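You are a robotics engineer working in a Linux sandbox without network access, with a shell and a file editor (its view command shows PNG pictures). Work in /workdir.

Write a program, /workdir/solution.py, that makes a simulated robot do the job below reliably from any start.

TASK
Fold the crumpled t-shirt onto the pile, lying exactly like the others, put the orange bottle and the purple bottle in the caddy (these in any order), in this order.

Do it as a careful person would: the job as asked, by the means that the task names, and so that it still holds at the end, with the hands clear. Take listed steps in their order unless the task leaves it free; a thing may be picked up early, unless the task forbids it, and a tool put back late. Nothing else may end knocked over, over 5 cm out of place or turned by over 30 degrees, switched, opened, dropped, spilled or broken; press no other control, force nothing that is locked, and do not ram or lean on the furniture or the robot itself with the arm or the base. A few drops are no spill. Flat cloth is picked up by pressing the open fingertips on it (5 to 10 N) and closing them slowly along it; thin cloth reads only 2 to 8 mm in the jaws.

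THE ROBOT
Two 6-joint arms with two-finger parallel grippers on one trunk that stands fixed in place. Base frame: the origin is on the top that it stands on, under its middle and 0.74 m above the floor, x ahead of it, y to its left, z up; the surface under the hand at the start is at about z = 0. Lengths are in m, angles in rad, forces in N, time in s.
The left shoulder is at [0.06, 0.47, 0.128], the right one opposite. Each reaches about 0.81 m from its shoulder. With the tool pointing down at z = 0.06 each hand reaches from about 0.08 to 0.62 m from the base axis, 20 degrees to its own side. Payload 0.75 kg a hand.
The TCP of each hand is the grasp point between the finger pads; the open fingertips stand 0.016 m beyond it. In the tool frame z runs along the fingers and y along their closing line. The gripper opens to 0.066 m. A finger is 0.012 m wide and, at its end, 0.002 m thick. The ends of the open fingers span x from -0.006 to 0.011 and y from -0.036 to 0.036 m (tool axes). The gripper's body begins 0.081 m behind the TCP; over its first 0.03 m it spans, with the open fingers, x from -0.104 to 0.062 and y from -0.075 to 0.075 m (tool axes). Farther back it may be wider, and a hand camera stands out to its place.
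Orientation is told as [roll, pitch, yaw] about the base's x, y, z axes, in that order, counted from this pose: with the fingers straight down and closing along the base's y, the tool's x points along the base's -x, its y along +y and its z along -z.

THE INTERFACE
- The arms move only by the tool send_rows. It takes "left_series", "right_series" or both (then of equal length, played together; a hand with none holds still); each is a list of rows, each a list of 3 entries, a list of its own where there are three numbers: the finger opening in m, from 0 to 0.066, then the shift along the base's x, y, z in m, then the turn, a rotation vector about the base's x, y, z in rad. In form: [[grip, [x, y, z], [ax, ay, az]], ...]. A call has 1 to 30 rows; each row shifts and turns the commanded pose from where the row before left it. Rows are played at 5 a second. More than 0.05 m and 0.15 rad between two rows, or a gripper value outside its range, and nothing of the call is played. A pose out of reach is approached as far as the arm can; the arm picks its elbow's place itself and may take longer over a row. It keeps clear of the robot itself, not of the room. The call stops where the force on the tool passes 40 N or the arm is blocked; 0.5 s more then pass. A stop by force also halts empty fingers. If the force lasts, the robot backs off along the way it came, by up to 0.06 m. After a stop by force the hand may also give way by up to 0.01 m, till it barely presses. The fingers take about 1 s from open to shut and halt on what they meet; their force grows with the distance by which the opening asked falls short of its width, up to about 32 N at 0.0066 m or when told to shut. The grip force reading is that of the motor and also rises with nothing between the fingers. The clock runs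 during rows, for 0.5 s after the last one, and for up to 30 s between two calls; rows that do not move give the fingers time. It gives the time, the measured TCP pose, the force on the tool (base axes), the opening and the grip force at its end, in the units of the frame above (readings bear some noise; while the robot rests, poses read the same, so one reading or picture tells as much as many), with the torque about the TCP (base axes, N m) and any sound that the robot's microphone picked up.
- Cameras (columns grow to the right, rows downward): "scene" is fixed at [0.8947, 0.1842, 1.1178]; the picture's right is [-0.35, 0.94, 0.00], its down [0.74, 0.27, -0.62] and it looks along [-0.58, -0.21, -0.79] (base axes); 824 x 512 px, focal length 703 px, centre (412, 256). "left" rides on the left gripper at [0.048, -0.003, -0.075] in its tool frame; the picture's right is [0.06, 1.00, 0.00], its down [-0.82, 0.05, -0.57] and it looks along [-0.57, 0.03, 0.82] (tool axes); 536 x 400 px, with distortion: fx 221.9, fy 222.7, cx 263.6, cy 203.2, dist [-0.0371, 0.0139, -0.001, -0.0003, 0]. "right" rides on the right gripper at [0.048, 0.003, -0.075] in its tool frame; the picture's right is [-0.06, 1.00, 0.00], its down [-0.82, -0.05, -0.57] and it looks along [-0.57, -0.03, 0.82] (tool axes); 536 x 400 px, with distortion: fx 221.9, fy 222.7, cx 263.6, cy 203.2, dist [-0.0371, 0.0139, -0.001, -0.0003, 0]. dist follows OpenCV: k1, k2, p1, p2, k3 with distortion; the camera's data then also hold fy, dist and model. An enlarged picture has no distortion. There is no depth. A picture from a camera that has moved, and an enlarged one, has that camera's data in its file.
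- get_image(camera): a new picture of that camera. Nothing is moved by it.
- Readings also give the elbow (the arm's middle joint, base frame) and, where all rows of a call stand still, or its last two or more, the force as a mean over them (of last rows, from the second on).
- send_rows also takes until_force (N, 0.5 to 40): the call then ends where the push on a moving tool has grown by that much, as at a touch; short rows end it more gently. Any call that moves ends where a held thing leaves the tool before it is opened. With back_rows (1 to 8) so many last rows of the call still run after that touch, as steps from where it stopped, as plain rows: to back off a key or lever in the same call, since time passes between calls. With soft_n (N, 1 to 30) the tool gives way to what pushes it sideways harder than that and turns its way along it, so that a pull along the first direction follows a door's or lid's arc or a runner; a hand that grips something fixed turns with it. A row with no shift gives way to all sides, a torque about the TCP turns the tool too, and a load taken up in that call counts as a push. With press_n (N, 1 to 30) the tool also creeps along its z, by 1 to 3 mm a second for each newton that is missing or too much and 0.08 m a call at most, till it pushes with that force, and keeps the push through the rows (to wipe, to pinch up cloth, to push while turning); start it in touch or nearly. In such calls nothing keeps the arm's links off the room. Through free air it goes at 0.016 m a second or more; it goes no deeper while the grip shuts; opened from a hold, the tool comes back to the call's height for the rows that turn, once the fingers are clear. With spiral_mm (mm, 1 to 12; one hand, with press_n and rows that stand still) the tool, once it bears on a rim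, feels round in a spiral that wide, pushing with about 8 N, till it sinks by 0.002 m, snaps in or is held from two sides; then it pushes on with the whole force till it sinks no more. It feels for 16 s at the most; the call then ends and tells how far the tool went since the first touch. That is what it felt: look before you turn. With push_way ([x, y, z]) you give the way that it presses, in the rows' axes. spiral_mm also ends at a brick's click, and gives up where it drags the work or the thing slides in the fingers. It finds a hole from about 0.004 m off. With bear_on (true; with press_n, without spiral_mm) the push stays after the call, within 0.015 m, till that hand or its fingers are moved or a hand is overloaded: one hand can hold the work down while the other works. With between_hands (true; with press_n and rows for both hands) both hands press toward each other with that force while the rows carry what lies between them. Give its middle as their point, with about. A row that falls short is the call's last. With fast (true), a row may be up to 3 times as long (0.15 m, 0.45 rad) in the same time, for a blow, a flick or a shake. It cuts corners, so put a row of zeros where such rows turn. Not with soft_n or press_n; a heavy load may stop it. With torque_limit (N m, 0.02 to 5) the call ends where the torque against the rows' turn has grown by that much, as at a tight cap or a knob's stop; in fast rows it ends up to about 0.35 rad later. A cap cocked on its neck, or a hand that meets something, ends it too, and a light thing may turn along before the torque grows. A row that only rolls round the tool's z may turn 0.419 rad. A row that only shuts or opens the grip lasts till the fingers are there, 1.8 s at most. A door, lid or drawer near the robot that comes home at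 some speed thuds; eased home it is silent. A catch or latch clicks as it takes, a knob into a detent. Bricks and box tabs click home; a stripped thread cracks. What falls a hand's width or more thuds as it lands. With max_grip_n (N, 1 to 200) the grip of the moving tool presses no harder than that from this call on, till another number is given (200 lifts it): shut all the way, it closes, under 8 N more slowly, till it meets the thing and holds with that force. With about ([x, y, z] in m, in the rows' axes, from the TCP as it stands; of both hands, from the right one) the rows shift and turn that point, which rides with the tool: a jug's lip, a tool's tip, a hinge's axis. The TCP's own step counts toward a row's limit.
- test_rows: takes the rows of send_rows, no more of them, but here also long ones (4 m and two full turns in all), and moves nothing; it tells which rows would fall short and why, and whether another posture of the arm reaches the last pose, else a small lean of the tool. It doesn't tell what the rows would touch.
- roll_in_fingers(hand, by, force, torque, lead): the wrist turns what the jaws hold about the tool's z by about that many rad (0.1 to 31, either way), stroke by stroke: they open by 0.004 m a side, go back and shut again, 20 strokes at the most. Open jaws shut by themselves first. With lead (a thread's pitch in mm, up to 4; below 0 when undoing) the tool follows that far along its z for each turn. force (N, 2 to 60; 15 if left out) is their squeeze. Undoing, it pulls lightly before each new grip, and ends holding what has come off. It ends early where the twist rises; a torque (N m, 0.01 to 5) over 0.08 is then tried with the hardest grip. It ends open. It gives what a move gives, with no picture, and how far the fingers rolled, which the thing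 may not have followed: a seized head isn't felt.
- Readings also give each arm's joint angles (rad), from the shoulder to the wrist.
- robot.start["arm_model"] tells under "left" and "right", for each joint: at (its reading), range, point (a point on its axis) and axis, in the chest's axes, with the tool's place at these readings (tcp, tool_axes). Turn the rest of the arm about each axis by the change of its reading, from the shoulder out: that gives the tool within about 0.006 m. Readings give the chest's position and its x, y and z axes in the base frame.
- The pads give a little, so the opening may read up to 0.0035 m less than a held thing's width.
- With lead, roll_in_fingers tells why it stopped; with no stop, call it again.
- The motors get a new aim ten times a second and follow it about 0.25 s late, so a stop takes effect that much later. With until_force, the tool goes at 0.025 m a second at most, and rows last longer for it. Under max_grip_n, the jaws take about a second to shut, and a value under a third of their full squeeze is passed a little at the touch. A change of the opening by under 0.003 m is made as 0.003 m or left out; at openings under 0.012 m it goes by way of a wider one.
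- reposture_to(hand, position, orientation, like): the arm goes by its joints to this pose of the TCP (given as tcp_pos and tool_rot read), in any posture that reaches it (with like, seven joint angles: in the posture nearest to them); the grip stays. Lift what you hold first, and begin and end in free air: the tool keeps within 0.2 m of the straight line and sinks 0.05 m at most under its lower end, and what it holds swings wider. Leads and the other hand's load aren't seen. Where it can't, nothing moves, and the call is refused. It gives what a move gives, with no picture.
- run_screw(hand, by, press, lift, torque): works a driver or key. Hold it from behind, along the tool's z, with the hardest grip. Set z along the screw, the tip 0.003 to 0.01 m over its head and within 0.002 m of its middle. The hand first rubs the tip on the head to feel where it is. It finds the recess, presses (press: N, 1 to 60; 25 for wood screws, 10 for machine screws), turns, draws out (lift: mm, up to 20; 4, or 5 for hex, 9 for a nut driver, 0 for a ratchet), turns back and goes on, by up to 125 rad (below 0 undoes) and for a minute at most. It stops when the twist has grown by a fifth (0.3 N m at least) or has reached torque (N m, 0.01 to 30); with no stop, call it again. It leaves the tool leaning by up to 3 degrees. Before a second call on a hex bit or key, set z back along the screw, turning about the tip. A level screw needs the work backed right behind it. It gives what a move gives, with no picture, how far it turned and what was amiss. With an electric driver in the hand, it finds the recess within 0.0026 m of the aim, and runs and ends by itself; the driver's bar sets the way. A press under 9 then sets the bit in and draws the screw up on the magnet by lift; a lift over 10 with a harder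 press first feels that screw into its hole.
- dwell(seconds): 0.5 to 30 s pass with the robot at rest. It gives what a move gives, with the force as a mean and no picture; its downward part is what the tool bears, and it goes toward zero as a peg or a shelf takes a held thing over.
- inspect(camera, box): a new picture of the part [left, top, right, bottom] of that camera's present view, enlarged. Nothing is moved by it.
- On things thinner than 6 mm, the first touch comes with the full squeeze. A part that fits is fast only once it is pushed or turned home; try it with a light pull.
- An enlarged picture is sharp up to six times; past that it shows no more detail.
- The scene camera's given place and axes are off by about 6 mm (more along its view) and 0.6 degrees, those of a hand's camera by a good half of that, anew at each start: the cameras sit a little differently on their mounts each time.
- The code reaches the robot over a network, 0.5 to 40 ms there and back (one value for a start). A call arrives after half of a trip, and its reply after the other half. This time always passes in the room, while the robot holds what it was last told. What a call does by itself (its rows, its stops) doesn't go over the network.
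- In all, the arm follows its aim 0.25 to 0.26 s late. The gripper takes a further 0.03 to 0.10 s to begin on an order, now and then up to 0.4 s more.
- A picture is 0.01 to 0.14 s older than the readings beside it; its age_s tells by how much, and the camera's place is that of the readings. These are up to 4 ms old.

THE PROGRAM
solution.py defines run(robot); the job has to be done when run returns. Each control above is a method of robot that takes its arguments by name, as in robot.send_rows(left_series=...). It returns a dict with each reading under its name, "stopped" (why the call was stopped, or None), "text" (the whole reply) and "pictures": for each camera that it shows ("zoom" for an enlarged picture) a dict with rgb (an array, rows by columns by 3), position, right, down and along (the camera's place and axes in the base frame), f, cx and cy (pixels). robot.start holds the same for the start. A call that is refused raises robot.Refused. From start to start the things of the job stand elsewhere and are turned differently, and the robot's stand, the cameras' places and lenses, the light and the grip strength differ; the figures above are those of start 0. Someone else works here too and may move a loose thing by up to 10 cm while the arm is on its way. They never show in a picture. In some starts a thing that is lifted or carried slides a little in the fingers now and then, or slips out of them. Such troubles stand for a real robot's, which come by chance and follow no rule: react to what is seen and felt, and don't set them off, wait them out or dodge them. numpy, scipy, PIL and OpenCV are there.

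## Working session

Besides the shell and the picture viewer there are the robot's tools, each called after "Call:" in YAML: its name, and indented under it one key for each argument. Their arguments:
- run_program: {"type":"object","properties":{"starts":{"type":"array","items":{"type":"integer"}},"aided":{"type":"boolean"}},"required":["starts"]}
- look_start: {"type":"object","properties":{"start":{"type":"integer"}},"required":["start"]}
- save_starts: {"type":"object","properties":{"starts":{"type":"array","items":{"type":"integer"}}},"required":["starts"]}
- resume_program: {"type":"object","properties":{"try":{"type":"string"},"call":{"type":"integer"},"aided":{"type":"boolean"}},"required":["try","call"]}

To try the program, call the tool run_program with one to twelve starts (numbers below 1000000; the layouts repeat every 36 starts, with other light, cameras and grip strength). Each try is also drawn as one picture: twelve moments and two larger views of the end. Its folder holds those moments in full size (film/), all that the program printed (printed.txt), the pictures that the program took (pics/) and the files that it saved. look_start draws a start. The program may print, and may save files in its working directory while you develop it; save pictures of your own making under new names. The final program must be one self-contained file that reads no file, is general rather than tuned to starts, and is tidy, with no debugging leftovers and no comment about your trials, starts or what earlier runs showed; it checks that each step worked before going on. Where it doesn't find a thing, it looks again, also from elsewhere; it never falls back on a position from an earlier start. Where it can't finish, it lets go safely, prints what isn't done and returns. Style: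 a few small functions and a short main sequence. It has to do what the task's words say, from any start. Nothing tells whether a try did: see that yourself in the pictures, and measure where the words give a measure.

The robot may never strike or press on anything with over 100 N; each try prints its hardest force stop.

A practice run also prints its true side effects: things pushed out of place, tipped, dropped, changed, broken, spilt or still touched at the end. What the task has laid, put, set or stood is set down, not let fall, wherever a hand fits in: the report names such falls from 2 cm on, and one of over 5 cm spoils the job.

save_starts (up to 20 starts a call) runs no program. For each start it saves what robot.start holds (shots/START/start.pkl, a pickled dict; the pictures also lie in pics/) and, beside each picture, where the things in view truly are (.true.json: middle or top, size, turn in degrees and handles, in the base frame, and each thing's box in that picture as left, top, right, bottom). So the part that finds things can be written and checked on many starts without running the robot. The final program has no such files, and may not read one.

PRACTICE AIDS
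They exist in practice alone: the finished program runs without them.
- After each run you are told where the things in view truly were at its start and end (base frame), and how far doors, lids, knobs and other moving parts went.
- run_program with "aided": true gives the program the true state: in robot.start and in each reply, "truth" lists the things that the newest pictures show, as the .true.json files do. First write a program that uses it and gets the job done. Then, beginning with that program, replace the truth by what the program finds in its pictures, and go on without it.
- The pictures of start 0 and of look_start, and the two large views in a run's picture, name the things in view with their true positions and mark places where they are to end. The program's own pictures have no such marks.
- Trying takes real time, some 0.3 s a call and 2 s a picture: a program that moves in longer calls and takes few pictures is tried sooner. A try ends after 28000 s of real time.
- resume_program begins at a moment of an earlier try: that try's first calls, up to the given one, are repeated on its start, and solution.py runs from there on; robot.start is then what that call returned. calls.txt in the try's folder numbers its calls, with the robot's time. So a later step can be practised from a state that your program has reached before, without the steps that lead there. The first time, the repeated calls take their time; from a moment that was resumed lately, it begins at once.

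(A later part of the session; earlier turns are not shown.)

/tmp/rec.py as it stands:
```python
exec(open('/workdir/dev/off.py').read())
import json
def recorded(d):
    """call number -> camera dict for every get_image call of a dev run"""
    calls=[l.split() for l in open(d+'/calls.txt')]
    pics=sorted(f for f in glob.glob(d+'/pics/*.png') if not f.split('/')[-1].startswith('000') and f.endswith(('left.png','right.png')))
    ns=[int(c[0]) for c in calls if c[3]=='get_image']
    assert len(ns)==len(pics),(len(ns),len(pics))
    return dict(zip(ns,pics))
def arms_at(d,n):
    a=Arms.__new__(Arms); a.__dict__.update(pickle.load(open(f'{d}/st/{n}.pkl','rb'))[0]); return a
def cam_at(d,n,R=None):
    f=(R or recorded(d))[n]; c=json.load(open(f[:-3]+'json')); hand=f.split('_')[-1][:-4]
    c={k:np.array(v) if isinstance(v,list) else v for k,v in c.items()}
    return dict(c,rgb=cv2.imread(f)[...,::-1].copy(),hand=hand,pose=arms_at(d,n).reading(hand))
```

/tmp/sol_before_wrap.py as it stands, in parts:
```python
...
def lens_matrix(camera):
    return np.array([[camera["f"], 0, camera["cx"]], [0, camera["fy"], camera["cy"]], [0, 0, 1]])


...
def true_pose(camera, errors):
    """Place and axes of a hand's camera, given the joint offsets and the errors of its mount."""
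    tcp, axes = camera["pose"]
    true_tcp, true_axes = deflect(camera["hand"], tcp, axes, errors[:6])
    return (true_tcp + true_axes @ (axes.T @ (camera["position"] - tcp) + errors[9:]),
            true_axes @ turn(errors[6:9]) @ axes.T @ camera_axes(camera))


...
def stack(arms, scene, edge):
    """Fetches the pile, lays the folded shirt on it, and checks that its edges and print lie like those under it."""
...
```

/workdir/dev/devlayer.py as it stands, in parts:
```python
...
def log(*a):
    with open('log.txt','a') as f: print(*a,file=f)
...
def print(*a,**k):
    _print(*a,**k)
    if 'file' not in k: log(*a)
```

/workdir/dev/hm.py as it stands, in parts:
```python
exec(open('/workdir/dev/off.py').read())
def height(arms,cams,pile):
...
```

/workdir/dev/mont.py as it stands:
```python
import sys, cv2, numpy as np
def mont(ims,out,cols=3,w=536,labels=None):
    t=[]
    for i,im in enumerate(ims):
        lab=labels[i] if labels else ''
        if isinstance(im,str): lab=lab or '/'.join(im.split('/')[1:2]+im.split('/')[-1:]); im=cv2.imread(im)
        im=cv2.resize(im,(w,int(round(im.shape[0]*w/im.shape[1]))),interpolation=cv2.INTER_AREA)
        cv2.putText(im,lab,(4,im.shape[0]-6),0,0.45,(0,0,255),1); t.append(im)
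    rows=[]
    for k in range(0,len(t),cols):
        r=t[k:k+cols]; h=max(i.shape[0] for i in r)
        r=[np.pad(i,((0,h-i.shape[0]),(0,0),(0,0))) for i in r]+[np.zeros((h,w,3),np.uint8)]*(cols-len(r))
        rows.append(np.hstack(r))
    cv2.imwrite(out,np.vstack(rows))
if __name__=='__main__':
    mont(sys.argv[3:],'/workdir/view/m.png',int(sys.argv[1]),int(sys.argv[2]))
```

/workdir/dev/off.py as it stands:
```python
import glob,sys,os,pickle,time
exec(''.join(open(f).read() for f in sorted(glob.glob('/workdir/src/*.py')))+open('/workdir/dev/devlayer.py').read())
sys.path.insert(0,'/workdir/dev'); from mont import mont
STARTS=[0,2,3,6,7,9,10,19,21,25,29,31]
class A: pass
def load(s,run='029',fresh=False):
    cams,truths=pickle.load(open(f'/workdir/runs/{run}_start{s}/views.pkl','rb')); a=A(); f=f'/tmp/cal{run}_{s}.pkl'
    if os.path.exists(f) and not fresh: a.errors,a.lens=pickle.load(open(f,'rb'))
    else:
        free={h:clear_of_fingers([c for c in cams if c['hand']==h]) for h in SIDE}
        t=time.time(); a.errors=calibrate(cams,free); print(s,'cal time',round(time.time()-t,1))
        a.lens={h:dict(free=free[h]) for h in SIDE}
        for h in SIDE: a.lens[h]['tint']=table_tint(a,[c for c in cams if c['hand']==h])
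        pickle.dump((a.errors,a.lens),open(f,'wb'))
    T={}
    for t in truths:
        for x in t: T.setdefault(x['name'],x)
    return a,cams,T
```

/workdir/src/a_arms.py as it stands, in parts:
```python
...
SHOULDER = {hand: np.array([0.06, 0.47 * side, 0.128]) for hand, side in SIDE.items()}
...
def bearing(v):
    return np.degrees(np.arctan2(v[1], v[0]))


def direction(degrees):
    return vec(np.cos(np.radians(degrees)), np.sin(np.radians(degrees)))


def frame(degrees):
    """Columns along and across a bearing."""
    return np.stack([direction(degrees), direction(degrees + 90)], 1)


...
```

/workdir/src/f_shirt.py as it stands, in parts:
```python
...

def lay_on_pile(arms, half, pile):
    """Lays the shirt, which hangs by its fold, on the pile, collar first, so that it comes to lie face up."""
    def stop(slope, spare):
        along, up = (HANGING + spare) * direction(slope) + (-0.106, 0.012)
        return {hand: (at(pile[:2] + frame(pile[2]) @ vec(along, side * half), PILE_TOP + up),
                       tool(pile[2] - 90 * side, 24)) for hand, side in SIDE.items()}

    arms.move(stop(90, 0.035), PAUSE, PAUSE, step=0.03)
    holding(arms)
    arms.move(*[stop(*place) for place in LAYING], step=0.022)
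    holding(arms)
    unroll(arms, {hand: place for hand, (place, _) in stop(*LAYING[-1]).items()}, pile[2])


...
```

View /workdir/view/m.png

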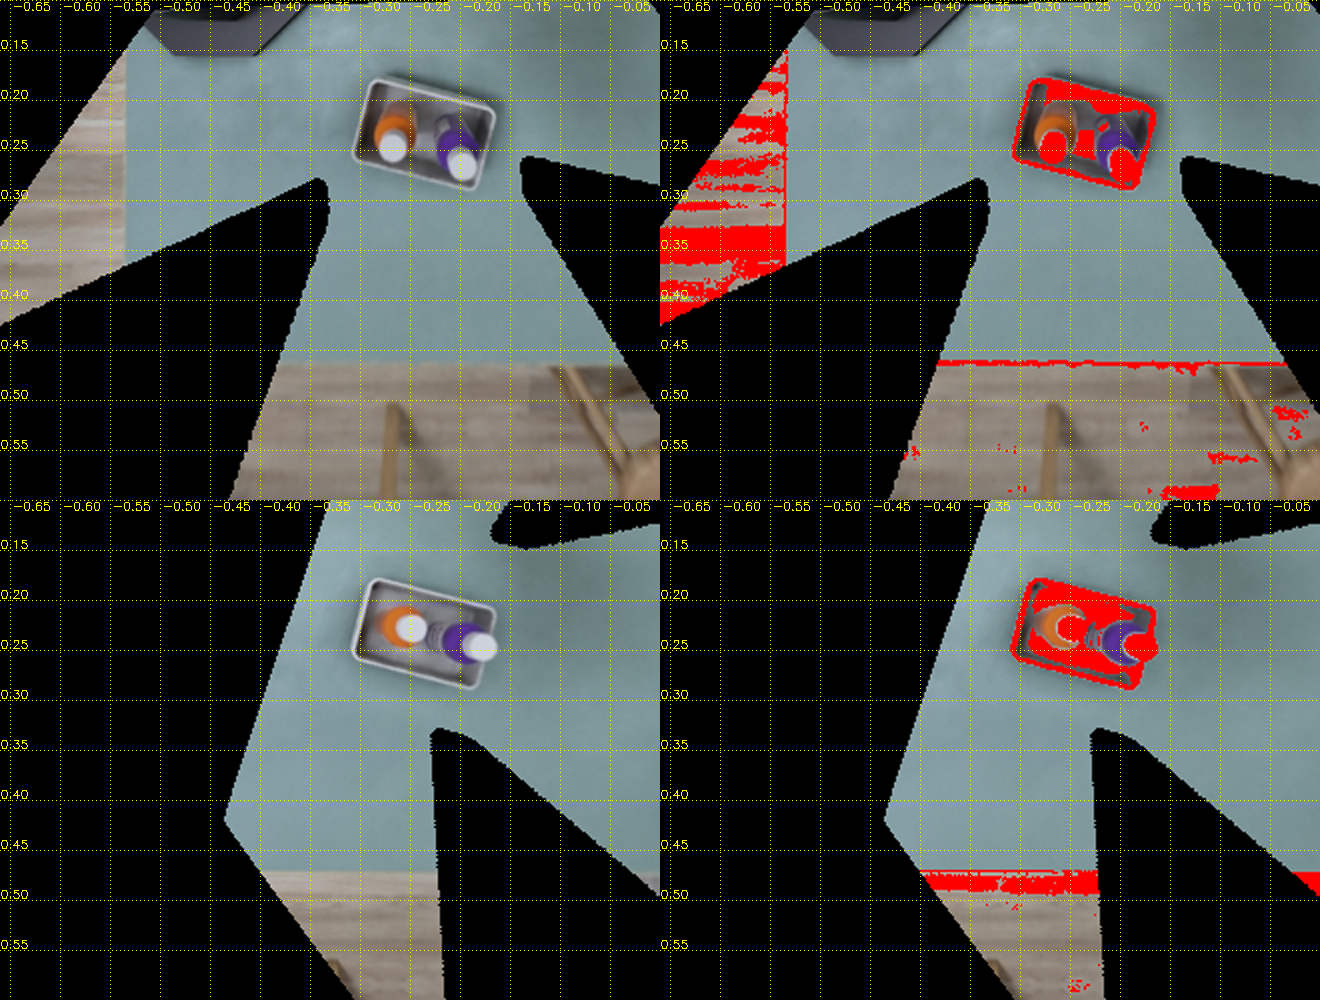

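```bash
cd /workdir && d=runs/062_start285; ls $d/pics/*left.png | sed 's/.*\///' | tr '\n' ' '; python3 dev/mont.py 3 530 $d/pics/{115,131,148,164,179}_left.png $d/film/07*.png $d/film/08*.png $d/film/06*.png $d/film/09*.png 2>&1 | tail -1
```

```text
000_left.png 002_left.png 005_left.png 009_left.png 012_left.png 015_left.png 019_left.png 022_left.png 026_left.png 051_left.png 065_left.png 068_left.png 083_left.png 086_left.png 100_left.png 103_left.png 112_left.png 115_left.png 128_left.png 131_left.png 145_left.png 148_left.png 162_left.png 165_left.png 178_left.png 181_left.png 193_left.png 196_left.png 209_left.png 212_left.png AttributeError: 'NoneType' object has no attribute 'shape'
```

```bash
cd /workdir && d=runs/062_start285; python3 dev/mont.py 3 530 $d/pics/{131,148,165,181,196,212}_left.png $d/film/06*.png $d/film/07*.png $d/film/08*.png  2>&1 | tail -1
```

```text
(no output)
```

View /workdir/view/m.png

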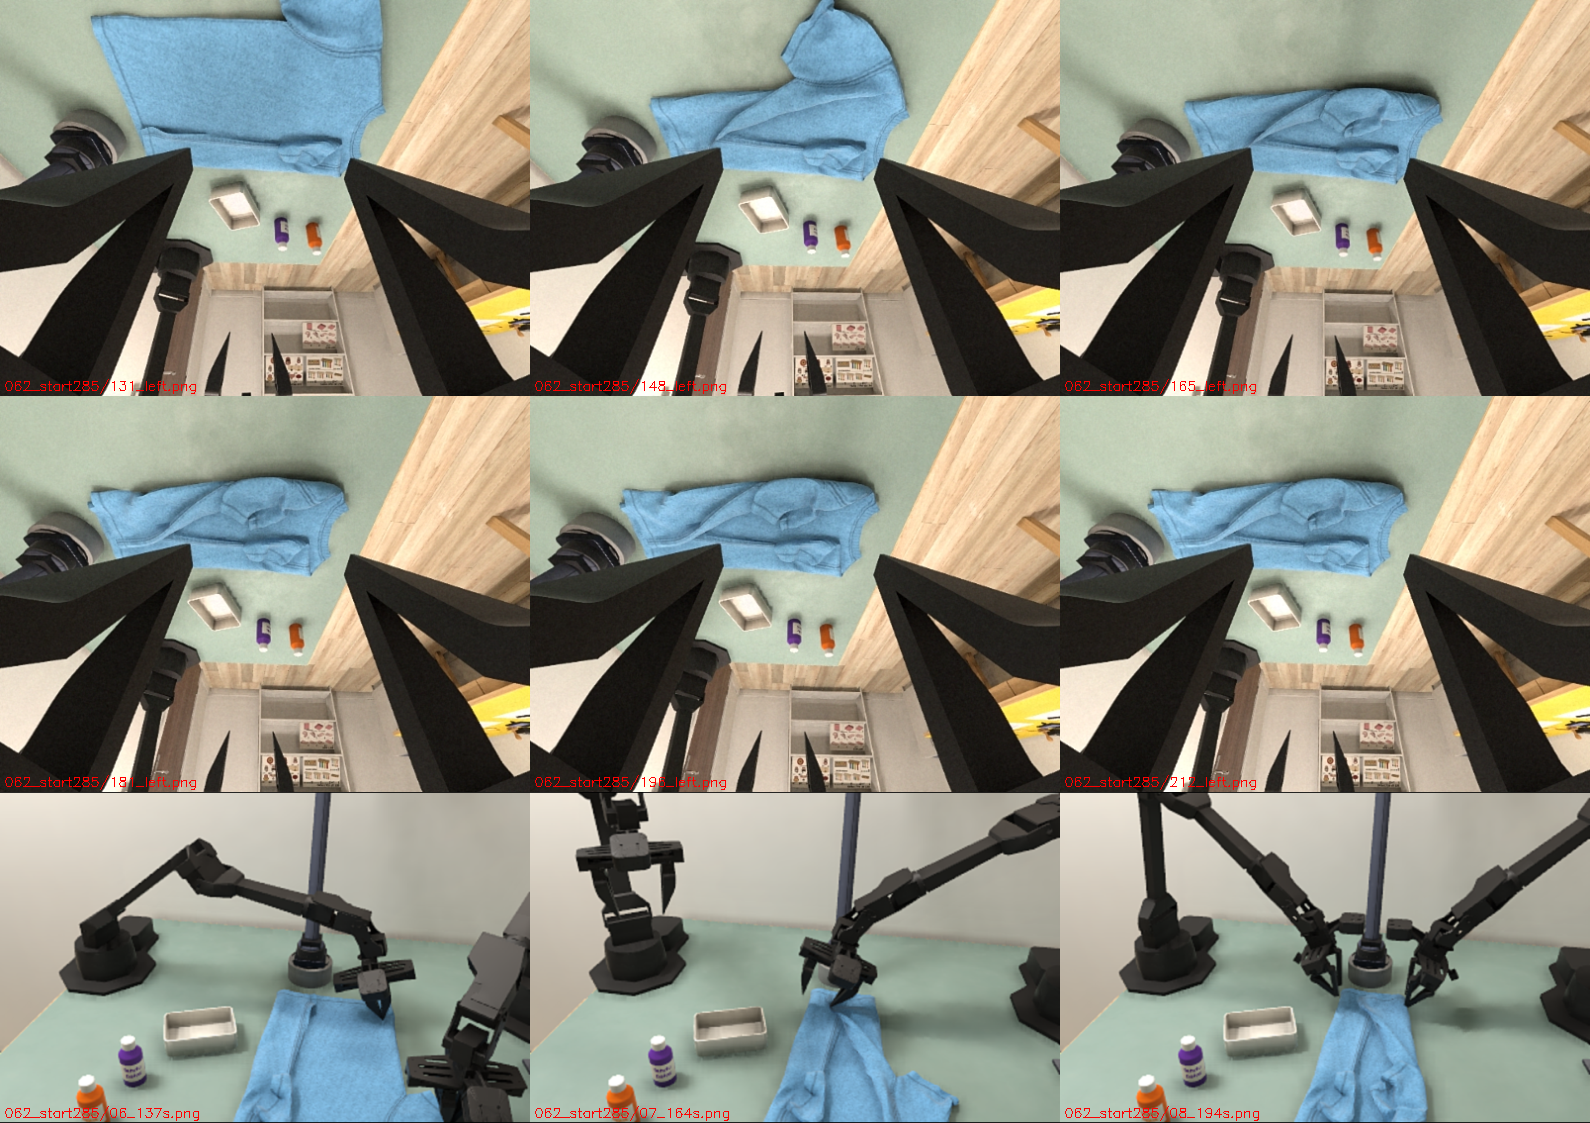

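```bash
cd /workdir && cat > /tmp/cuff.py <<'EOF'
exec(open('/tmp/rec.py').read())
import re
ims=[];labs=[]
for d in ['runs/063_start266','runs/063_start262','runs/052_start158','runs/052_start153','runs/063_start277','runs/052_start177','runs/053_start184','runs/053_start180']:
    E=sorted(glob.glob(d+'/edge*.npy'))[0]; n=int(E[-7:-4]); edge=np.load(E); a=arms_at(d,n)
    calls=[l.split() for l in open(d+'/calls.txt')]
    pics=sorted(f for f in glob.glob(d+'/pics/*.png') if not f.split('/')[-1].startswith('000') and f.endswith(('left.png','right.png')))
    R=dict(zip([int(c[0]) for c in calls if c[3]=='get_image'],pics))
    cam=cam_at(d,n,R)
    spans=np.linalg.norm(edge[:,None]-edge,axis=2)
    right,left=sorted(edge[list(np.unravel_index(spans.argmax(),spans.shape))],key=lambda t:t[1]); ang=bearing(left-right); F=frame(ang)
    place,axes=true_pose(cam,a.errors['right'])
    u=np.stack(np.meshgrid(np.arange(-0.03,0.09,0.0003),np.arange(-0.06,0.06,0.0003),indexing='ij'),-1)
    P=np.dstack([right+u@F.T,np.full(u.shape[:2],0.004)]).reshape(-1,3)
    px=cv2.projectPoints((P-place)@axes,np.zeros(3),np.zeros(3),lens_matrix(cam),np.asarray(cam['dist'],float))[0].reshape(*u.shape).astype(np.float32)
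    im=cv2.remap(cam['rgb'],px[...,0],px[...,1],cv2.INTER_CUBIC)[...,::-1].copy()
    L=[l for l in open(d+'/log.txt') if 'spread_by_cuffs.pinch' in l]
    t=np.array(re.search(r'\| r \[(.*?)\]',L[1]).group(1).split(),float)[:2]/1000; g=re.findall(r'g([\d.]+)',L[2].split('| r')[1])[0]
    t2=np.array(re.search(r'\| r \[(.*?)\]',L[2]).group(1).split(),float)[:2]/1000
    h=bearing(t-SHOULDER['right'][:2])
    pix=lambda p:tuple(int(x) for x in ((((p-right)@F)+(0.03,0.06))/0.0003)[::-1])
    for s in (-1,1):
        c=t+s*0.016*direction(h+90); cv2.line(im,pix(c-0.006*direction(h)),pix(c+0.006*direction(h)),(0,0,255),3)
    cv2.circle(im,pix(t2),4,(0,255,255),-1); cv2.circle(im,pix(right),3,(255,0,255),-1)
    ims.append(im); labs.append(f'{d[5:]} g{g} rel{(h-ang):.0f}')
mont(ims,'view/m.png',4,400,labs)
EOF
python3 /tmp/cuff.py
```

```text
(no output)
```

View /workdir/view/m.png

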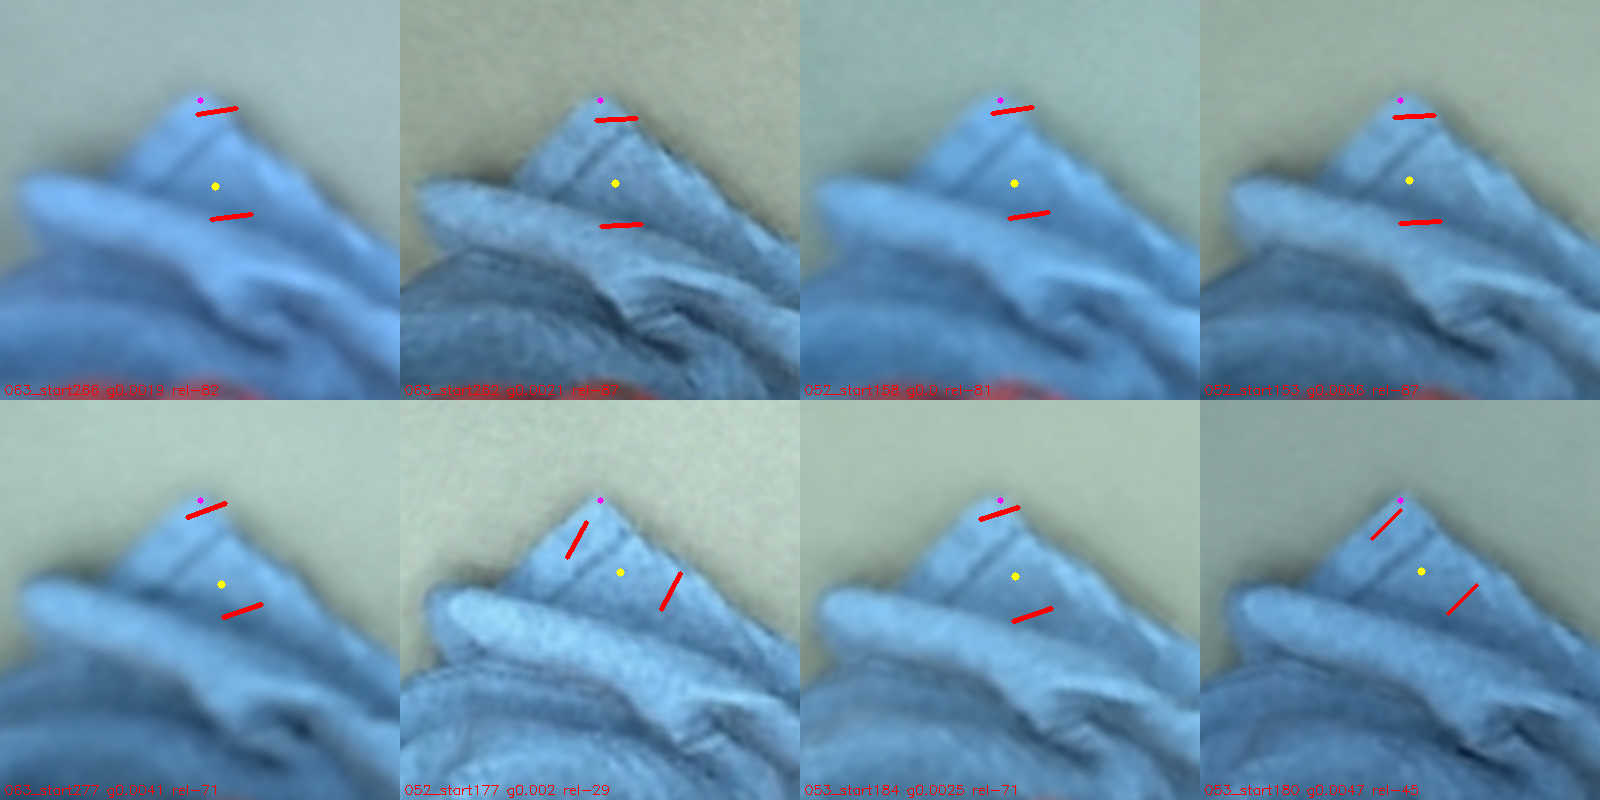

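```bash
cd /workdir && cat > /tmp/neck.py <<'EOF'
import glob,re,numpy as np
exec(open('/workdir/dev/off.py').read())
num=lambda s:np.array(re.findall(r'-?\d+\.?\d*(?:e-?\d+)?',s),float)
rows=[]
for d in sorted(glob.glob('runs/052_start*')+glob.glob('runs/053_start*')+glob.glob('runs/063_start*')):
    L=open(d+'/log.txt').read().split('\n')
    try:
        i=[k for k,l in enumerate(L) if l.startswith('> lay')][0]
        tr=[l for l in L[:i] if l.startswith('   truth')][-1]
        neck=num(tr.split('neck')[1].split('top')[0]); t=num(tr.split('neck')[0])
        P=[l for l in L[i:] if 'lift_by_fold.pinch' in l][2]
        l=num(re.search(r'\| l \[(.*?)\]',P).group(1)); r=num(re.search(r'\| r \[(.*?)\]',P).group(1)); g=re.findall(r'g([\d.]+)',P.split('w=')[1])
        tc=[l for l in L if l.startswith('> true')][0]; c=num(tc.split('neck')[0]).reshape(4,2); nk=num(tc.split('neck')[1].split('hem')[0])
        e=np.load(sorted(glob.glob(d+'/edge*.npy'))[-1])
        lay=[x for x in L[i:] if 'lay_on_pile' in x]; pile=num(L[i].split('[')[1])
        f=lambda x,h:(num(re.search(r'\| %s \[(.*?)\]'%h,x).group(1)))
        end=(f(lay[1],'l')+f(lay[1],'r'))/2; st=(f(lay[0],'l')+f(lay[0],'r'))/2
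        loc=lambda p:np.r_[(p[:2]/1000-pile[:2])@frame(pile[2])*1000,p[2]]
        hang=neck[0]*1000-(l[0]+r[0])/2
        rows.append((hang,nk[0],c[2:,0].mean(),*loc(st)[::2],*loc(end)[::2],t[0]*500+t[3]*500-(l[0]+r[0])/2,(e[:,0].max()-(l[0]+r[0])/2000)*1000,nk[1],neck[1]*1000-(l[1]+r[1])/2))
        print(d[5:],np.round(rows[-1]).astype(int),g)
    except Exception as ex: print(d,repr(ex))
R=np.array(rows); print('hang neck far startx startz endx endz hem seenlen neckY neckY0'); print(R.mean(0).round(1),R.std(0).round(1)); print(np.corrcoef(R.T)[[1,2,9]].round(2))
EOF
python3 /tmp/neck.py
```

```text
runs/052_start147 IndexError('list index out of range')
runs/052_start152 IndexError('list index out of range')
runs/052_start153 IndexError('list index out of range')
runs/052_start158 IndexError('list index out of range')
runs/052_start161 IndexError('list index out of range')
runs/052_start164 IndexError('list index out of range')
runs/052_start167 IndexError('list index out of range')
runs/052_start169 IndexError('list index out of range')
runs/052_start173 IndexError('list index out of range')
runs/052_start175 IndexError('list index out of range')
runs/052_start177 IndexError('list index out of range')
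runs/052_start179 IndexError('list index out of range')
runs/053_start180 IndexError('list index out of range')
runs/053_start184 IndexError('list index out of range')
runs/053_start187 IndexError('list index out of range')
runs/053_start192 IndexError('list index out of range')
runs/053_start197 IndexError('list index out of range')
runs/053_start199 IndexError('list index out of range')
runs/053_start205 IndexError('list index out of range')
runs/053_start209 IndexError('list index out of range')
runs/053_start211 IndexError('list index out of range')
runs/053_start213 IndexError('list index out of range')
runs/053_start215 IndexError('list index out of range')
runs/053_start249 IndexError('list index out of range')
runs/063_start262 IndexError('list index out of range')
runs/063_start266 IndexError('list index out of range')
runs/063_start269 IndexError('list index out of range')
runs/063_start274 IndexError('list index out of range')
runs/063_start277 IndexError('list index out of range')
runs/063_start285 IndexError('list index out of range')
hang neck far startx startz endx endz hem seenlen neckY neckY0
nan nan/tmp/neck.py:23: RuntimeWarning: Mean of empty slice.
  R=np.array(rows); print('hang neck far startx startz endx endz hem seenlen neckY neckY0'); print(R.mean(0).round(1),R.std(0).round(1)); print(np.corrcoef(R.T)[[1,2,9]].round(2))
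numpy/_core/_methods.py:144: RuntimeWarning: invalid value encountered in scalar divide
  ret = ret.dtype.type(ret / rcount)
numpy/_core/_methods.py:222: RuntimeWarning: Degrees of freedom <= 0 for slice
  ret = _var(a, axis=axis, dtype=dtype, out=out, ddof=ddof,
numpy/_core/_methods.py:180: RuntimeWarning: invalid value encountered in divide
  arrmean = um.true_divide(arrmean, div, out=arrmean,
numpy/_core/_methods.py:214: RuntimeWarning: invalid value encountered in scalar divide
  ret = ret.dtype.type(ret / rcount)
numpy/lib/_function_base_impl.py:571: RuntimeWarning: Mean of empty slice.
  avg = a.mean(axis, **keepdims_kw)
numpy/_core/_methods.py:136: RuntimeWarning: invalid value encountered in divide
  ret = um.true_divide(
numpy/lib/_function_base_impl.py:3057: RuntimeWarning: Degrees of freedom <= 0 for slice
  c = cov(x, y, rowvar, dtype=dtype)
numpy/lib/_function_base_impl.py:2914: RuntimeWarning: divide by zero encountered in divide
  c *= np.true_divide(1, fact)
numpy/lib/_function_base_impl.py:2914: RuntimeWarning: invalid value encountered in multiply
  c *= np.true_divide(1, fact)
Traceback (most recent call last):
  File "/tmp/neck.py", line 23, in <module>
    R=np.array(rows); print('hang neck far startx startz endx endz hem seenlen neckY neckY0'); print(R.mean(0).round(1),R.std(0).round(1)); print(np.corrcoef(R.T)[[1,2,9]].round(2))
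                                                                                                                                                  ~~~~~~~~~~~~~~~~^^^^^^^^^
IndexError: invalid index to scalar variable.
```

```bash
cd /workdir && grep -B3 -A22 '^> lay' runs/063_start274/log.txt | cut -c1-230 | head -40
```

```text
[140] lift_by_fold.pinch:860 t=209.9 w=855 | l [325  70  10] F[ 1 -1  4] g0.0454 | r [328 -81  11] F[0 0 4] g0.0468 
[141] lift_by_fold.pinch:861 t=212.3 w=880 | l [327  67   8] F[-1  2  9] g0.0061 | r [328 -79   9] F[-2 -1 10] g0.0068 
[142] stack.lift_by_fold:1052 t=215.7 w=911 | l [455  70 290] F[ 0 -1 -2] g0.0058 | r [458 -77 290] F[ 1  1 -2] g0.0065 
> lay 0.07500000000000008 [  0.31    0.255 -12.923] [-0.111 -0.093  0.111  0.093] [0.071 0.001]
[143] stack.lay_on_pile:1065 t=219.4 w=946 | l [221 352 326] F[ 3 -3  2] g0.0058 | r [185 204 315] F[-1 -9 -5] g0.0065 
[144] stack.lay_on_pile:1067 t=223.8 w=987 | l [396 312  73] F[-4  0  0] g0.0058 | r [368 161  80] F[ 0 -1  1] g0.0065 
[145] lay_on_pile.unroll:878 t=229.5 w=1038 | l [404 310  76] F[-2  1  0] g0.0158 | r [371 162  73] F[-4 -7 -1] g0.0166 
[146] lay_on_pile.unroll:879 t=231.4 w=1085 | l [451 300  90] F[-4  1  0] g0.0594 | r [415 155  90] F[-4 -5  0] g0.0601 
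[147] lay_on_pile.unroll:880 t=232.6 w=1116 | l [461 297 176] F[ 1  1 -3] g0.0594 | r [432 154 162] F[ 1  1 -2] g0.0601 
[148] stack.rest:192 t=235.8 w=1126 | r [ 284 -302  285] F[3 2 2] g0.0659 
[149] stack.pat_flat:1080 t=239.2 w=1132 | l [273 321 182] F[ 3 -2  1] g0.0594 
[150] stack.pat_flat:1081 t=245.9 w=1241 | l [346 292 106] F[-4  2 -2] g0.0475 
[151] stack.pat_flat:1081 t=252.4 w=1324 | l [378 193 100] F[ 5 -4  0] g0.0475 
[152] stack.pat_flat:1081 t=258.9 w=1405 | l [272 230  88] F[ 1 -1  2] g0.0475 
[153] stack.pat_flat:1081 t=261.7 w=1427 | l [240 217 103] F[ 0  1 -3] g0.0475 
[154] look.rise:187 t=262.6 w=1428 | l [241 216 150] F[ 1 -1 -3] g0.0475 
[155] find_board.look:426 t=264.1 w=1430 | l [176 207 311] F[-1  2 -4] g0.0659 
[157] find_board.look:426 t=265.7 w=1433 | l [213 348 316] F[ 2 -2  3] g0.0659 
> true corners [[-94, -71], [-90, 107], [113, 78], [118, -90]] neck [-102, 19] hem [[-39, -51, 54], [-56, 61, 51]] top 0.091 open 0.3
> laid [ 0.002 -0.001  0.609] [-0.117 -0.098  0.132  0.108] [0.054 0.013]
[160] shirt_onto_pile.rest:192 t=266.8 w=1437 | r [ 280 -299  252] F[0 0 2] g0.0659 
back [  0.311   0.254 -12.314] [ 0.323  0.531 14.829]
[161] return_pile.push_board:619 t=271.9 w=1443 | l [301 124  15] F[ 0 -2  2] g0.0659 
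[162] return_pile.push_board:620 t=272.8 w=1444 | l [304 123   4] F[ 1 -2  1] g0.0659 
[163] return_pile.push_board:621 t=279.4 w=1472 | l [358 389   1] F[ 4 -4  5] g0.0659 
[164] return_pile.push_board:621 t=280.7 w=1487 | l [359 419   2] F[ 3 -9  8] g0.0659 
```

```bash
cd /workdir && sed -i "s/P=\[l for l in L\[i:\] if 'lift_by_fold.pinch' in l\]\[2\]/P=[l for l in L if 'lift_by_fold.pinch' in l][2]/" /tmp/neck.py && python3 /tmp/neck.py
```

```text
052_start147 [ 178  -98  112 -108  316   75   78  139  199    7   20] ['0.0055', '0.0053']
052_start152 [ 187 -115  100 -108  314   72   78  154  200   -5   12] ['0.0053', '0.0062']
052_start153 [ 190 -101  110 -108  320   75   76  184  196    1   -9] ['0.0046', '0.0057']
052_start158 [ 172  -94  113 -108  317   73   77  118  190    6   20] ['0.0073', '0.0081']
052_start161 [ 194 -107  112 -108  316   71   77  134  206   -5   16] ['0.0054', '0.0061']
052_start164 [ 188  -98  112 -108  307   76   80  130  202   -2    0] ['0.0051', '0.0063']
052_start167 [ 180  -82  126 -110  312   73   76  134  194   -1   17] ['0.0088', '0.0065']
052_start169 [ 136  -87  119 -108  318   73   80  146  168   18   14] ['0.0062', '0.0055']
052_start173 [ 180  -99  119 -107  318   72   78  178  195    2   31] ['0.0062', '0.0054']
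052_start175 [ 188  -88  121 -110  319   73   76  138  203   -4  -13] ['0.0065', '0.0074']
runs/052_start177 IndexError('list index out of range')
052_start179 [ 192 -107  104 -110  318   74   77  144  203  -17   -6] ['0.0059', '0.0066']
053_start180 [ 181  -93  118 -105  308   73   78  104  195   -7   10] ['0.0066', '0.0062']
053_start184 [ 180  -98  116 -108  316   74   78  137  200    1   -5] ['0.0053', '0.0064']
053_start187 [ 180 -101  113 -108  312   74   78  140  203   -5   14] ['0.0043', '0.0061']
053_start192 [ 188 -117  106 -105  312   72   78  132  200    0  -14] ['0.0059', '0.0049']
053_start197 [ 187  -99  118 -108  317   73   79  106  200    5    6] ['0.0063', '0.0059']
053_start199 [ 190 -105  106 -108  310   75   76  146  198    9  -14] ['0.0039', '0.0045']
053_start205 [ 140  -97  119 -106  320   73   76  156  171    5   20] ['0.0073', '0.0076']
053_start209 [ 188  -98  113 -110  318   73   77  155  204    1   18] ['0.0055', '0.0057']
053_start211 [ 192 -111  111 -106  312   74   79  121  199   -1   18] ['0.0062', '0.0079']
053_start213 [ 182  -97  110 -108  312   75   76  160  198  -14   -8] ['0.0061', '0.0057']
053_start215 [ 193 -114  106 -110  318   73   79  134  200    9   17] ['0.0051', '0.0046']
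053_start249 [ 183  -97  111 -107  311   74   77  154  201   -9   22] ['0.0061', '0.0059']
063_start262 [ 185 -106  118 -108  314   73   78  112  211   15   -3] ['0.0065', '0.0064']
runs/063_start266 IndexError('list index out of range')
063_start269 [ 190 -107  116 -105  311   74   78  140  203   -8   -5] ['0.0054', '0.0065']
063_start274 [ 186 -102  116 -109  320   74   76  148  199   19   15] ['0.0061', '0.0068']
063_start277 [ 147 -101  114 -109  318   75   79  138  164    2    4] ['0.0064', '0.0069']
063_start285 [ 192 -109  114 -103  307   73   78  154  210  -15   14] ['0.0065', '0.0059']
hang neck far startx startz endx endz hem seenlen neckY neckY0
[ 181.  -101.   113.2 -107.7  314.7   73.6   77.7  140.7  196.6    0.2    7.5] [15.   8.2  5.6  1.6  4.   1.   1.  18.4 11.   8.9 12.6]
[[-0.45  1.    0.75 -0.28  0.16  0.17 -0.25 -0.01 -0.37  0.13  0.16]
 [-0.38  0.75  1.    0.04  0.12 -0.15 -0.07 -0.17 -0.25  0.25  0.25]
 [-0.38  0.13  0.25 -0.31  0.46  0.    0.17 -0.15 -0.34  1.    0.17]]
```

```bash
cd /workdir && cat dev/e49.py dev/e47.py; cat dev/ed.py; sed -n 1,45p src/f_shirt.py; sed -n 136,175p src/f_shirt.py; grep -n -B6 '^fold left' runs/063_start269/log.txt | head -12 | cut -c1-150; grep -B4 '^fold left left' runs/063_start285/log.txt runs/053_start192/log.txt | cut -c1-150 | head -14
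```

```text
def run(robot):
    spy,arms=begin(robot,'043_start74',74); sc=spy.mem['scene']
    edge=np.load('/workdir/runs/043_start74/edge074.npy')
    edge,collar=fold_sides(arms,edge,sc.lane,sc.brink)
    halve(arms,edge,collar,sc.brink)
def fold_side(arms, edge, collar, axes, near):
    side, far = SIDE[near], "left" if near == "right" else "right"
    along, across = ((edge - collar) @ axes).T
    hem = np.percentile(along, 3)
    outward = bearing(axes[:, 1] * side)
    grips, ends, rises = {}, {}, {near: 0.09, far: 0.04}
    for hand, line, inset, width, z in ((near, -0.125, 0.012, 0.225, 0.026), (far, hem + 0.06, 0.007, 0.2, 0.015)):
        out = (side * across[abs(along - line) < 0.008]).max() - inset
        grips[hand], ends[hand] = collar + axes @ vec(line, side * out), at(collar + axes @ vec(line, side * (width - out)), z)
    aims = {near: tool(bearing(axes[:, 0])), far: tool(bearing(axes[:, 0]))}
    log("fold", near, grips, ends)
    pinch(arms, {hand: (grips[hand], aims[hand]) for hand in SIDE}, 0.036)
    starts = {hand: arms.tip(hand) for hand in SIDE}
    arms.move(*[{hand: (starts[hand] + (ends[hand] + 0.008 * UP - starts[hand]) * (1 - np.cos(angle)) / 2 + UP * np.sin(angle) * rises[hand],) for hand in SIDE}
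                for angle in np.radians([25, 50, 75, 90, 90, 110, 135, 160, 180])], step=0.025)
    holding(arms)
    arms.robot.shot((300,250,620,512))
    ahead = at(direction(outward + 180), 0)
    ax = tilt(22, outward + 180) @ arms.aim[near]
    arms.move({hand: (ends[hand],) for hand in ends}, dict.fromkeys(ends, (None, None, 0.016)))
    arms.move({near: (ends[near] + ahead * 0.02 + UP * 0.014, ax, 0.06), far: (ends[far] + UP * 0.008 + ahead * 0.012, None, 0.04)},
              {near: (ends[near] + ahead * 0.05 + UP * 0.02,), far: (ends[far] + ahead * 0.035 + UP * 0.02,)}, step=0.01)
    arms.move({hand: (ends[hand] + ahead * 0.06 + UP * 0.11,) for hand in SIDE})
def run(robot):
    spy,arms=begin(robot,'043_start74',74); sc=spy.mem['scene']
    edge=np.load('/workdir/runs/043_start74/edge074.npy')
    foot, collar = sum(hem_corners(edge).values()) / 2, collar_of(edge, sc.brink)
    for near in ("right","left"):
        fold_side(arms, edge, collar, frame(bearing(collar - foot)), near)
        edge = shirt_outline(arms, vec(0.31, sc.lane))
        collar = collar if overhangs(edge, sc.brink) else collar_of(edge, sc.brink)

def sub(path, old, new):
    s=open(path).read(); assert s.count(old)==1,(path,old[:50],s.count(old)); open(path,'w').write(s.replace(old,new))
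def between(path, a, b, new):
    s=open(path).read(); i=s.index(a); j=s.index(b,i) if b else len(s); open(path,'w').write(s[:i]+new+s[j:])
c,d,e,f,g='src/c_finding.py','src/d_board.py','src/e_bottles.py','src/f_shirt.py','src/g_job.py'


# ---------------------------------------------------------------- the shirt

LENGTH, HEM, HANGING, PILE_TOP = 0.43, 0.295, 0.203, 0.05
# A flap of the shirt: how far below the collar and how far inside its edge it is gripped, how far out it may stay,
# the width it is folded to, and the height at which it is let go.
Flap = namedtuple("Flap", "level inset allowed width z")
SLEEVE, FLANK = Flap(0.125, 0.012, 0.125, 0.227, 0.03), Flap(0.372, 0.002, 0.11, 0.2, 0.022)
# The way down onto the pile: the slope of the hanging shirt, and how much farther than taut the hands are.
LAYING = [(90, -0.005), (80, -0.024), (58, -0.042), (31, -0.04), (12, -0.028), (4.5, -0.018)]
PAUSE = dict.fromkeys(SIDE, ())


def holding(arms, hands=SIDE):
    if any(arms.width(hand) < EMPTY for hand in hands):
        raise Failed("the cloth is not in the fingers")


def pinch(arms, grips, opening, z=0.003, tries=3):
    """Presses the open fingertips on the cloth and closes them along it; grips: hand -> (place, axes)."""
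    def stop(height):
        return {hand: (at(place, z + height), axes @ turn(twist * UP), opening)
                for hand, (place, axes) in grips.items()}

    for twist, force, height in ((0, 7, 0.14), (0.3, 8, 0.05), (-0.3, 9, 0.05))[:tries]:
        still = dict.fromkeys(grips, ())
        arms.move(stop(height), stop(0.05), stop(0.012))
        arms.move(stop(0.001), step=0.008)
        arms.move(still, still, still, dict.fromkeys(grips, (None, None, 0)), press_n=force, push_way=[0, 0, -1])
        arms.aim.update({hand: axes for hand, (_, axes) in grips.items()})
        grips = {hand: grips[hand] for hand in grips if arms.width(hand) < EMPTY}
        if not grips:
            return
        arms.rise(grips, z + 0.04)
    raise Failed("the cloth can't be pinched up")


def unroll(arms, ends, toward):
    """Lets go at `ends`: the leading finger lifts away and the other strokes the pinched edge out flat."""
    ahead = at(direction(toward), 0)
    axes = {hand: tilt(22, toward) @ arms.aim[hand] for hand in ends}

    def stop(along, rise):
        return {hand: (ends[hand] + ahead * (0.02 + along) + UP * (0.011 + rise), axes[hand], 0.06) for hand in ends}
    raise Failed("the shirt does not lie flat")


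def fold_in(arms, edge, collar, axes, which, flaps):
    """Folds in those of the flaps (hand -> flap) that stand out on one side; tells whether there were any."""
    along, across = ((edge - collar) @ axes).T * [[-1], [SIDE[which]]]
    grips, ends, rises = {}, {}, {}
    for hand, flap in flaps.items():
        level = min(flap.level, np.percentile(along, 97) - 0.04)
        out = across[abs(along - level) < 0.008].max() - flap.inset
        log("fold", which, hand, collar, bearing(axes[:, 0]), level, out)
        if out + flap.inset > flap.allowed:
            grip, end = (collar + axes @ vec(-level, SIDE[which] * y) for y in (out, flap.width - out))
            grips[hand], ends[hand] = (grip, tool(bearing(axes[:, 0]))), at(end, flap.z)
            rises[hand] = 0.7 * (out - flap.width / 2)
    if grips:
        for hand in SIDE.keys() - grips.keys():
            arms.rest(hand)
        arc = np.radians([25, 50, 75, 90, 90, 110, 135, 160, 180])
        with arms.trying():
            pinch(arms, grips, 0.036, tries=1)
            carry_over(arms, ends, rises, zip((1 - np.cos(arc)) / 2, np.sin(arc)))
            unroll(arms, ends, bearing(-SIDE[which] * axes[:, 1]))
    return bool(grips)


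def fold_side(arms, edge, collar, which, brink):
    """Folds one side in with both hands, and what then stands out with the nearer one; gives outline and collar."""
    other, = SIDE.keys() - {which}
    foot = hem_corners(edge)[which] - vec(0, SIDE[which] * HEM / 2)
    for flaps in [{which: SLEEVE, other: FLANK}] + 2 * [{which: FLANK}, {which: SLEEVE}]:
        if fold_in(arms, edge, collar, frame(bearing(collar - foot)), which, flaps):
            edge = shirt_outline(arms, vec(0.31, collar[1]))
            collar = collar if overhangs(edge, brink) else collar_of(edge, brink)
    if ((edge - collar) @ direction(bearing(collar - foot) + 90 * SIDE[which])).max() > HEM / 2 - 0.01:
        raise Failed(f"the shirt's {which} side does not stay folded in")
    return edge, collar


def slide_right(arms, edge, collar, limit, brink):
71-[90] fold_shirt.slide_right:1013 t=122.7 w=559 | l [169 -50   2] F[ 0  0 11] g0.0201 | r [411 -46   4] F[-2 -1  8] g0.0194 
72-[91] fold_shirt.slide_right:1014 t=123.8 w=568 | l [172 -75   3] F[-1  8  5] g0.0197 | r [407 -69   4] F[5 7 9] g0.0201 
73-[92] look.rise:187 t=125.2 w=574 | l [171 -77 126] F[ 0 -2 -3] g0.0194 | r [410 -79 133] F[-1 -2 -3] g0.0197 
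74-[93] shirt_outline.look:426 t=128.6 w=577 | l [308 241 305] F[ 0 -1 -2] g0.0656 | r [ 315 -231  302] F[4 4 3] g0.066 
75-[96] shirt_outline.look:426 t=129.9 w=581 | l [307 169 294] F[-4  3 -2] g0.0656 | r [ 306 -160  290] F[-3 -4 -4] g0.066 
76-   truth [[0.086, -0.041, 0.013], [0.08, 0.146, 0.002], [0.42, 0.232, 0.013], [0.448, -0.068, 0.015]] neck [0.499, 0.0, 0.002] top 0.029 corners [[
77:fold left left [ 0.515 -0.002] -0.06616142437156969 0.125 0.2078647497399507
78:fold left right [ 0.515 -0.002] -0.06616142437156969 0.372 0.1515784196023041
--
85-[104] trying.let_go:198 t=140.0 w=629 | l [390 204   3] F[-2  1  8] g0.0034 
86-[105] trying.let_go:201 t=141.5 w=637 | l [392 208   3] F[ 0  1 10] g0.0656 | r [145 149  21] F[ 1  8 -2] g0.066 
87-[106] let_go.rise:187 t=142.9 w=641 | l [389 208 154] F[ 0  0 -3] g0.066 | r [147 155 169] F[ 0  0 -2] g0.066 
runs/063_start285/log.txt-[91] look.rise:187 t=126.1 w=634 | l [172 -48 131] F[-1  0 -1] g0.0205 | r [411 -45 131] F[ 0  2 -1] g0.0198 
runs/063_start285/log.txt-[92] shirt_outline.look:426 t=129.4 w=639 | l [310 273 302] F[ 0  0 -3] g0.066 | r [ 316 -204  305] F[ 1  2 -2] g0.066 
runs/063_start285/log.txt-[95] shirt_outline.look:426 t=130.6 w=642 | l [307 197 293] F[-2  2 -3] g0.066 | r [ 304 -129  295] F[-3 -3 -4] g0.066 
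runs/063_start285/log.txt-   truth [[0.094, -0.016, 0.01], [0.086, 0.135, 0.007], [0.408, 0.258, 0.007], [0.418, -0.028, 0.012]] neck [0.5, 0.017, 0.0
runs/063_start285/log.txt:fold left left [0.518 0.017] 3.929685382607092 0.125 0.23775376356287373
--
runs/063_start285/log.txt-[104] fold_in.unroll:880 t=147.0 w=712 | l [400 -63 134] F[-3  5 -3] g0.0601 | r [148 -28 132] F[-1 -1 -2] g0.0605 
runs/063_start285/log.txt-[105] shirt_outline.look:426 t=150.3 w=717 | l [312 252 300] F[ 3 -3  2] g0.066 | r [ 311 -222  300] F[-2 -1 -3] g0.0635 
runs/063_start285/log.txt-[108] shirt_outline.look:426 t=151.4 w=720 | l [305 181 290] F[-3  3 -3] g0.066 | r [ 308 -145  290] F[-3 -4 -3] g0.0635 
runs/063_start285/log.txt-   truth [[0.088, -0.006, 0.01], [0.095, 0.033, 0.009], [0.409, -0.003, 0.048], [0.42, -0.019, 0.011]] neck [0.499, 0.029, 0
runs/063_start285/log.txt:fold left left [0.515 0.036] 6.404352733563462 0.372 0.08864505821866751
runs/063_start285/log.txt:fold left left [0.515 0.036] 6.404352733563462 0.125 0.08124100123586976
runs/063_start285/log.txt:fold left left [0.515 0.036] 6.404352733563462 0.372 0.08864505821866751
runs/063_start285/log.txt:fold left left [0.515 0.036] 6.404352733563462 0.125 0.08124100123586976
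```

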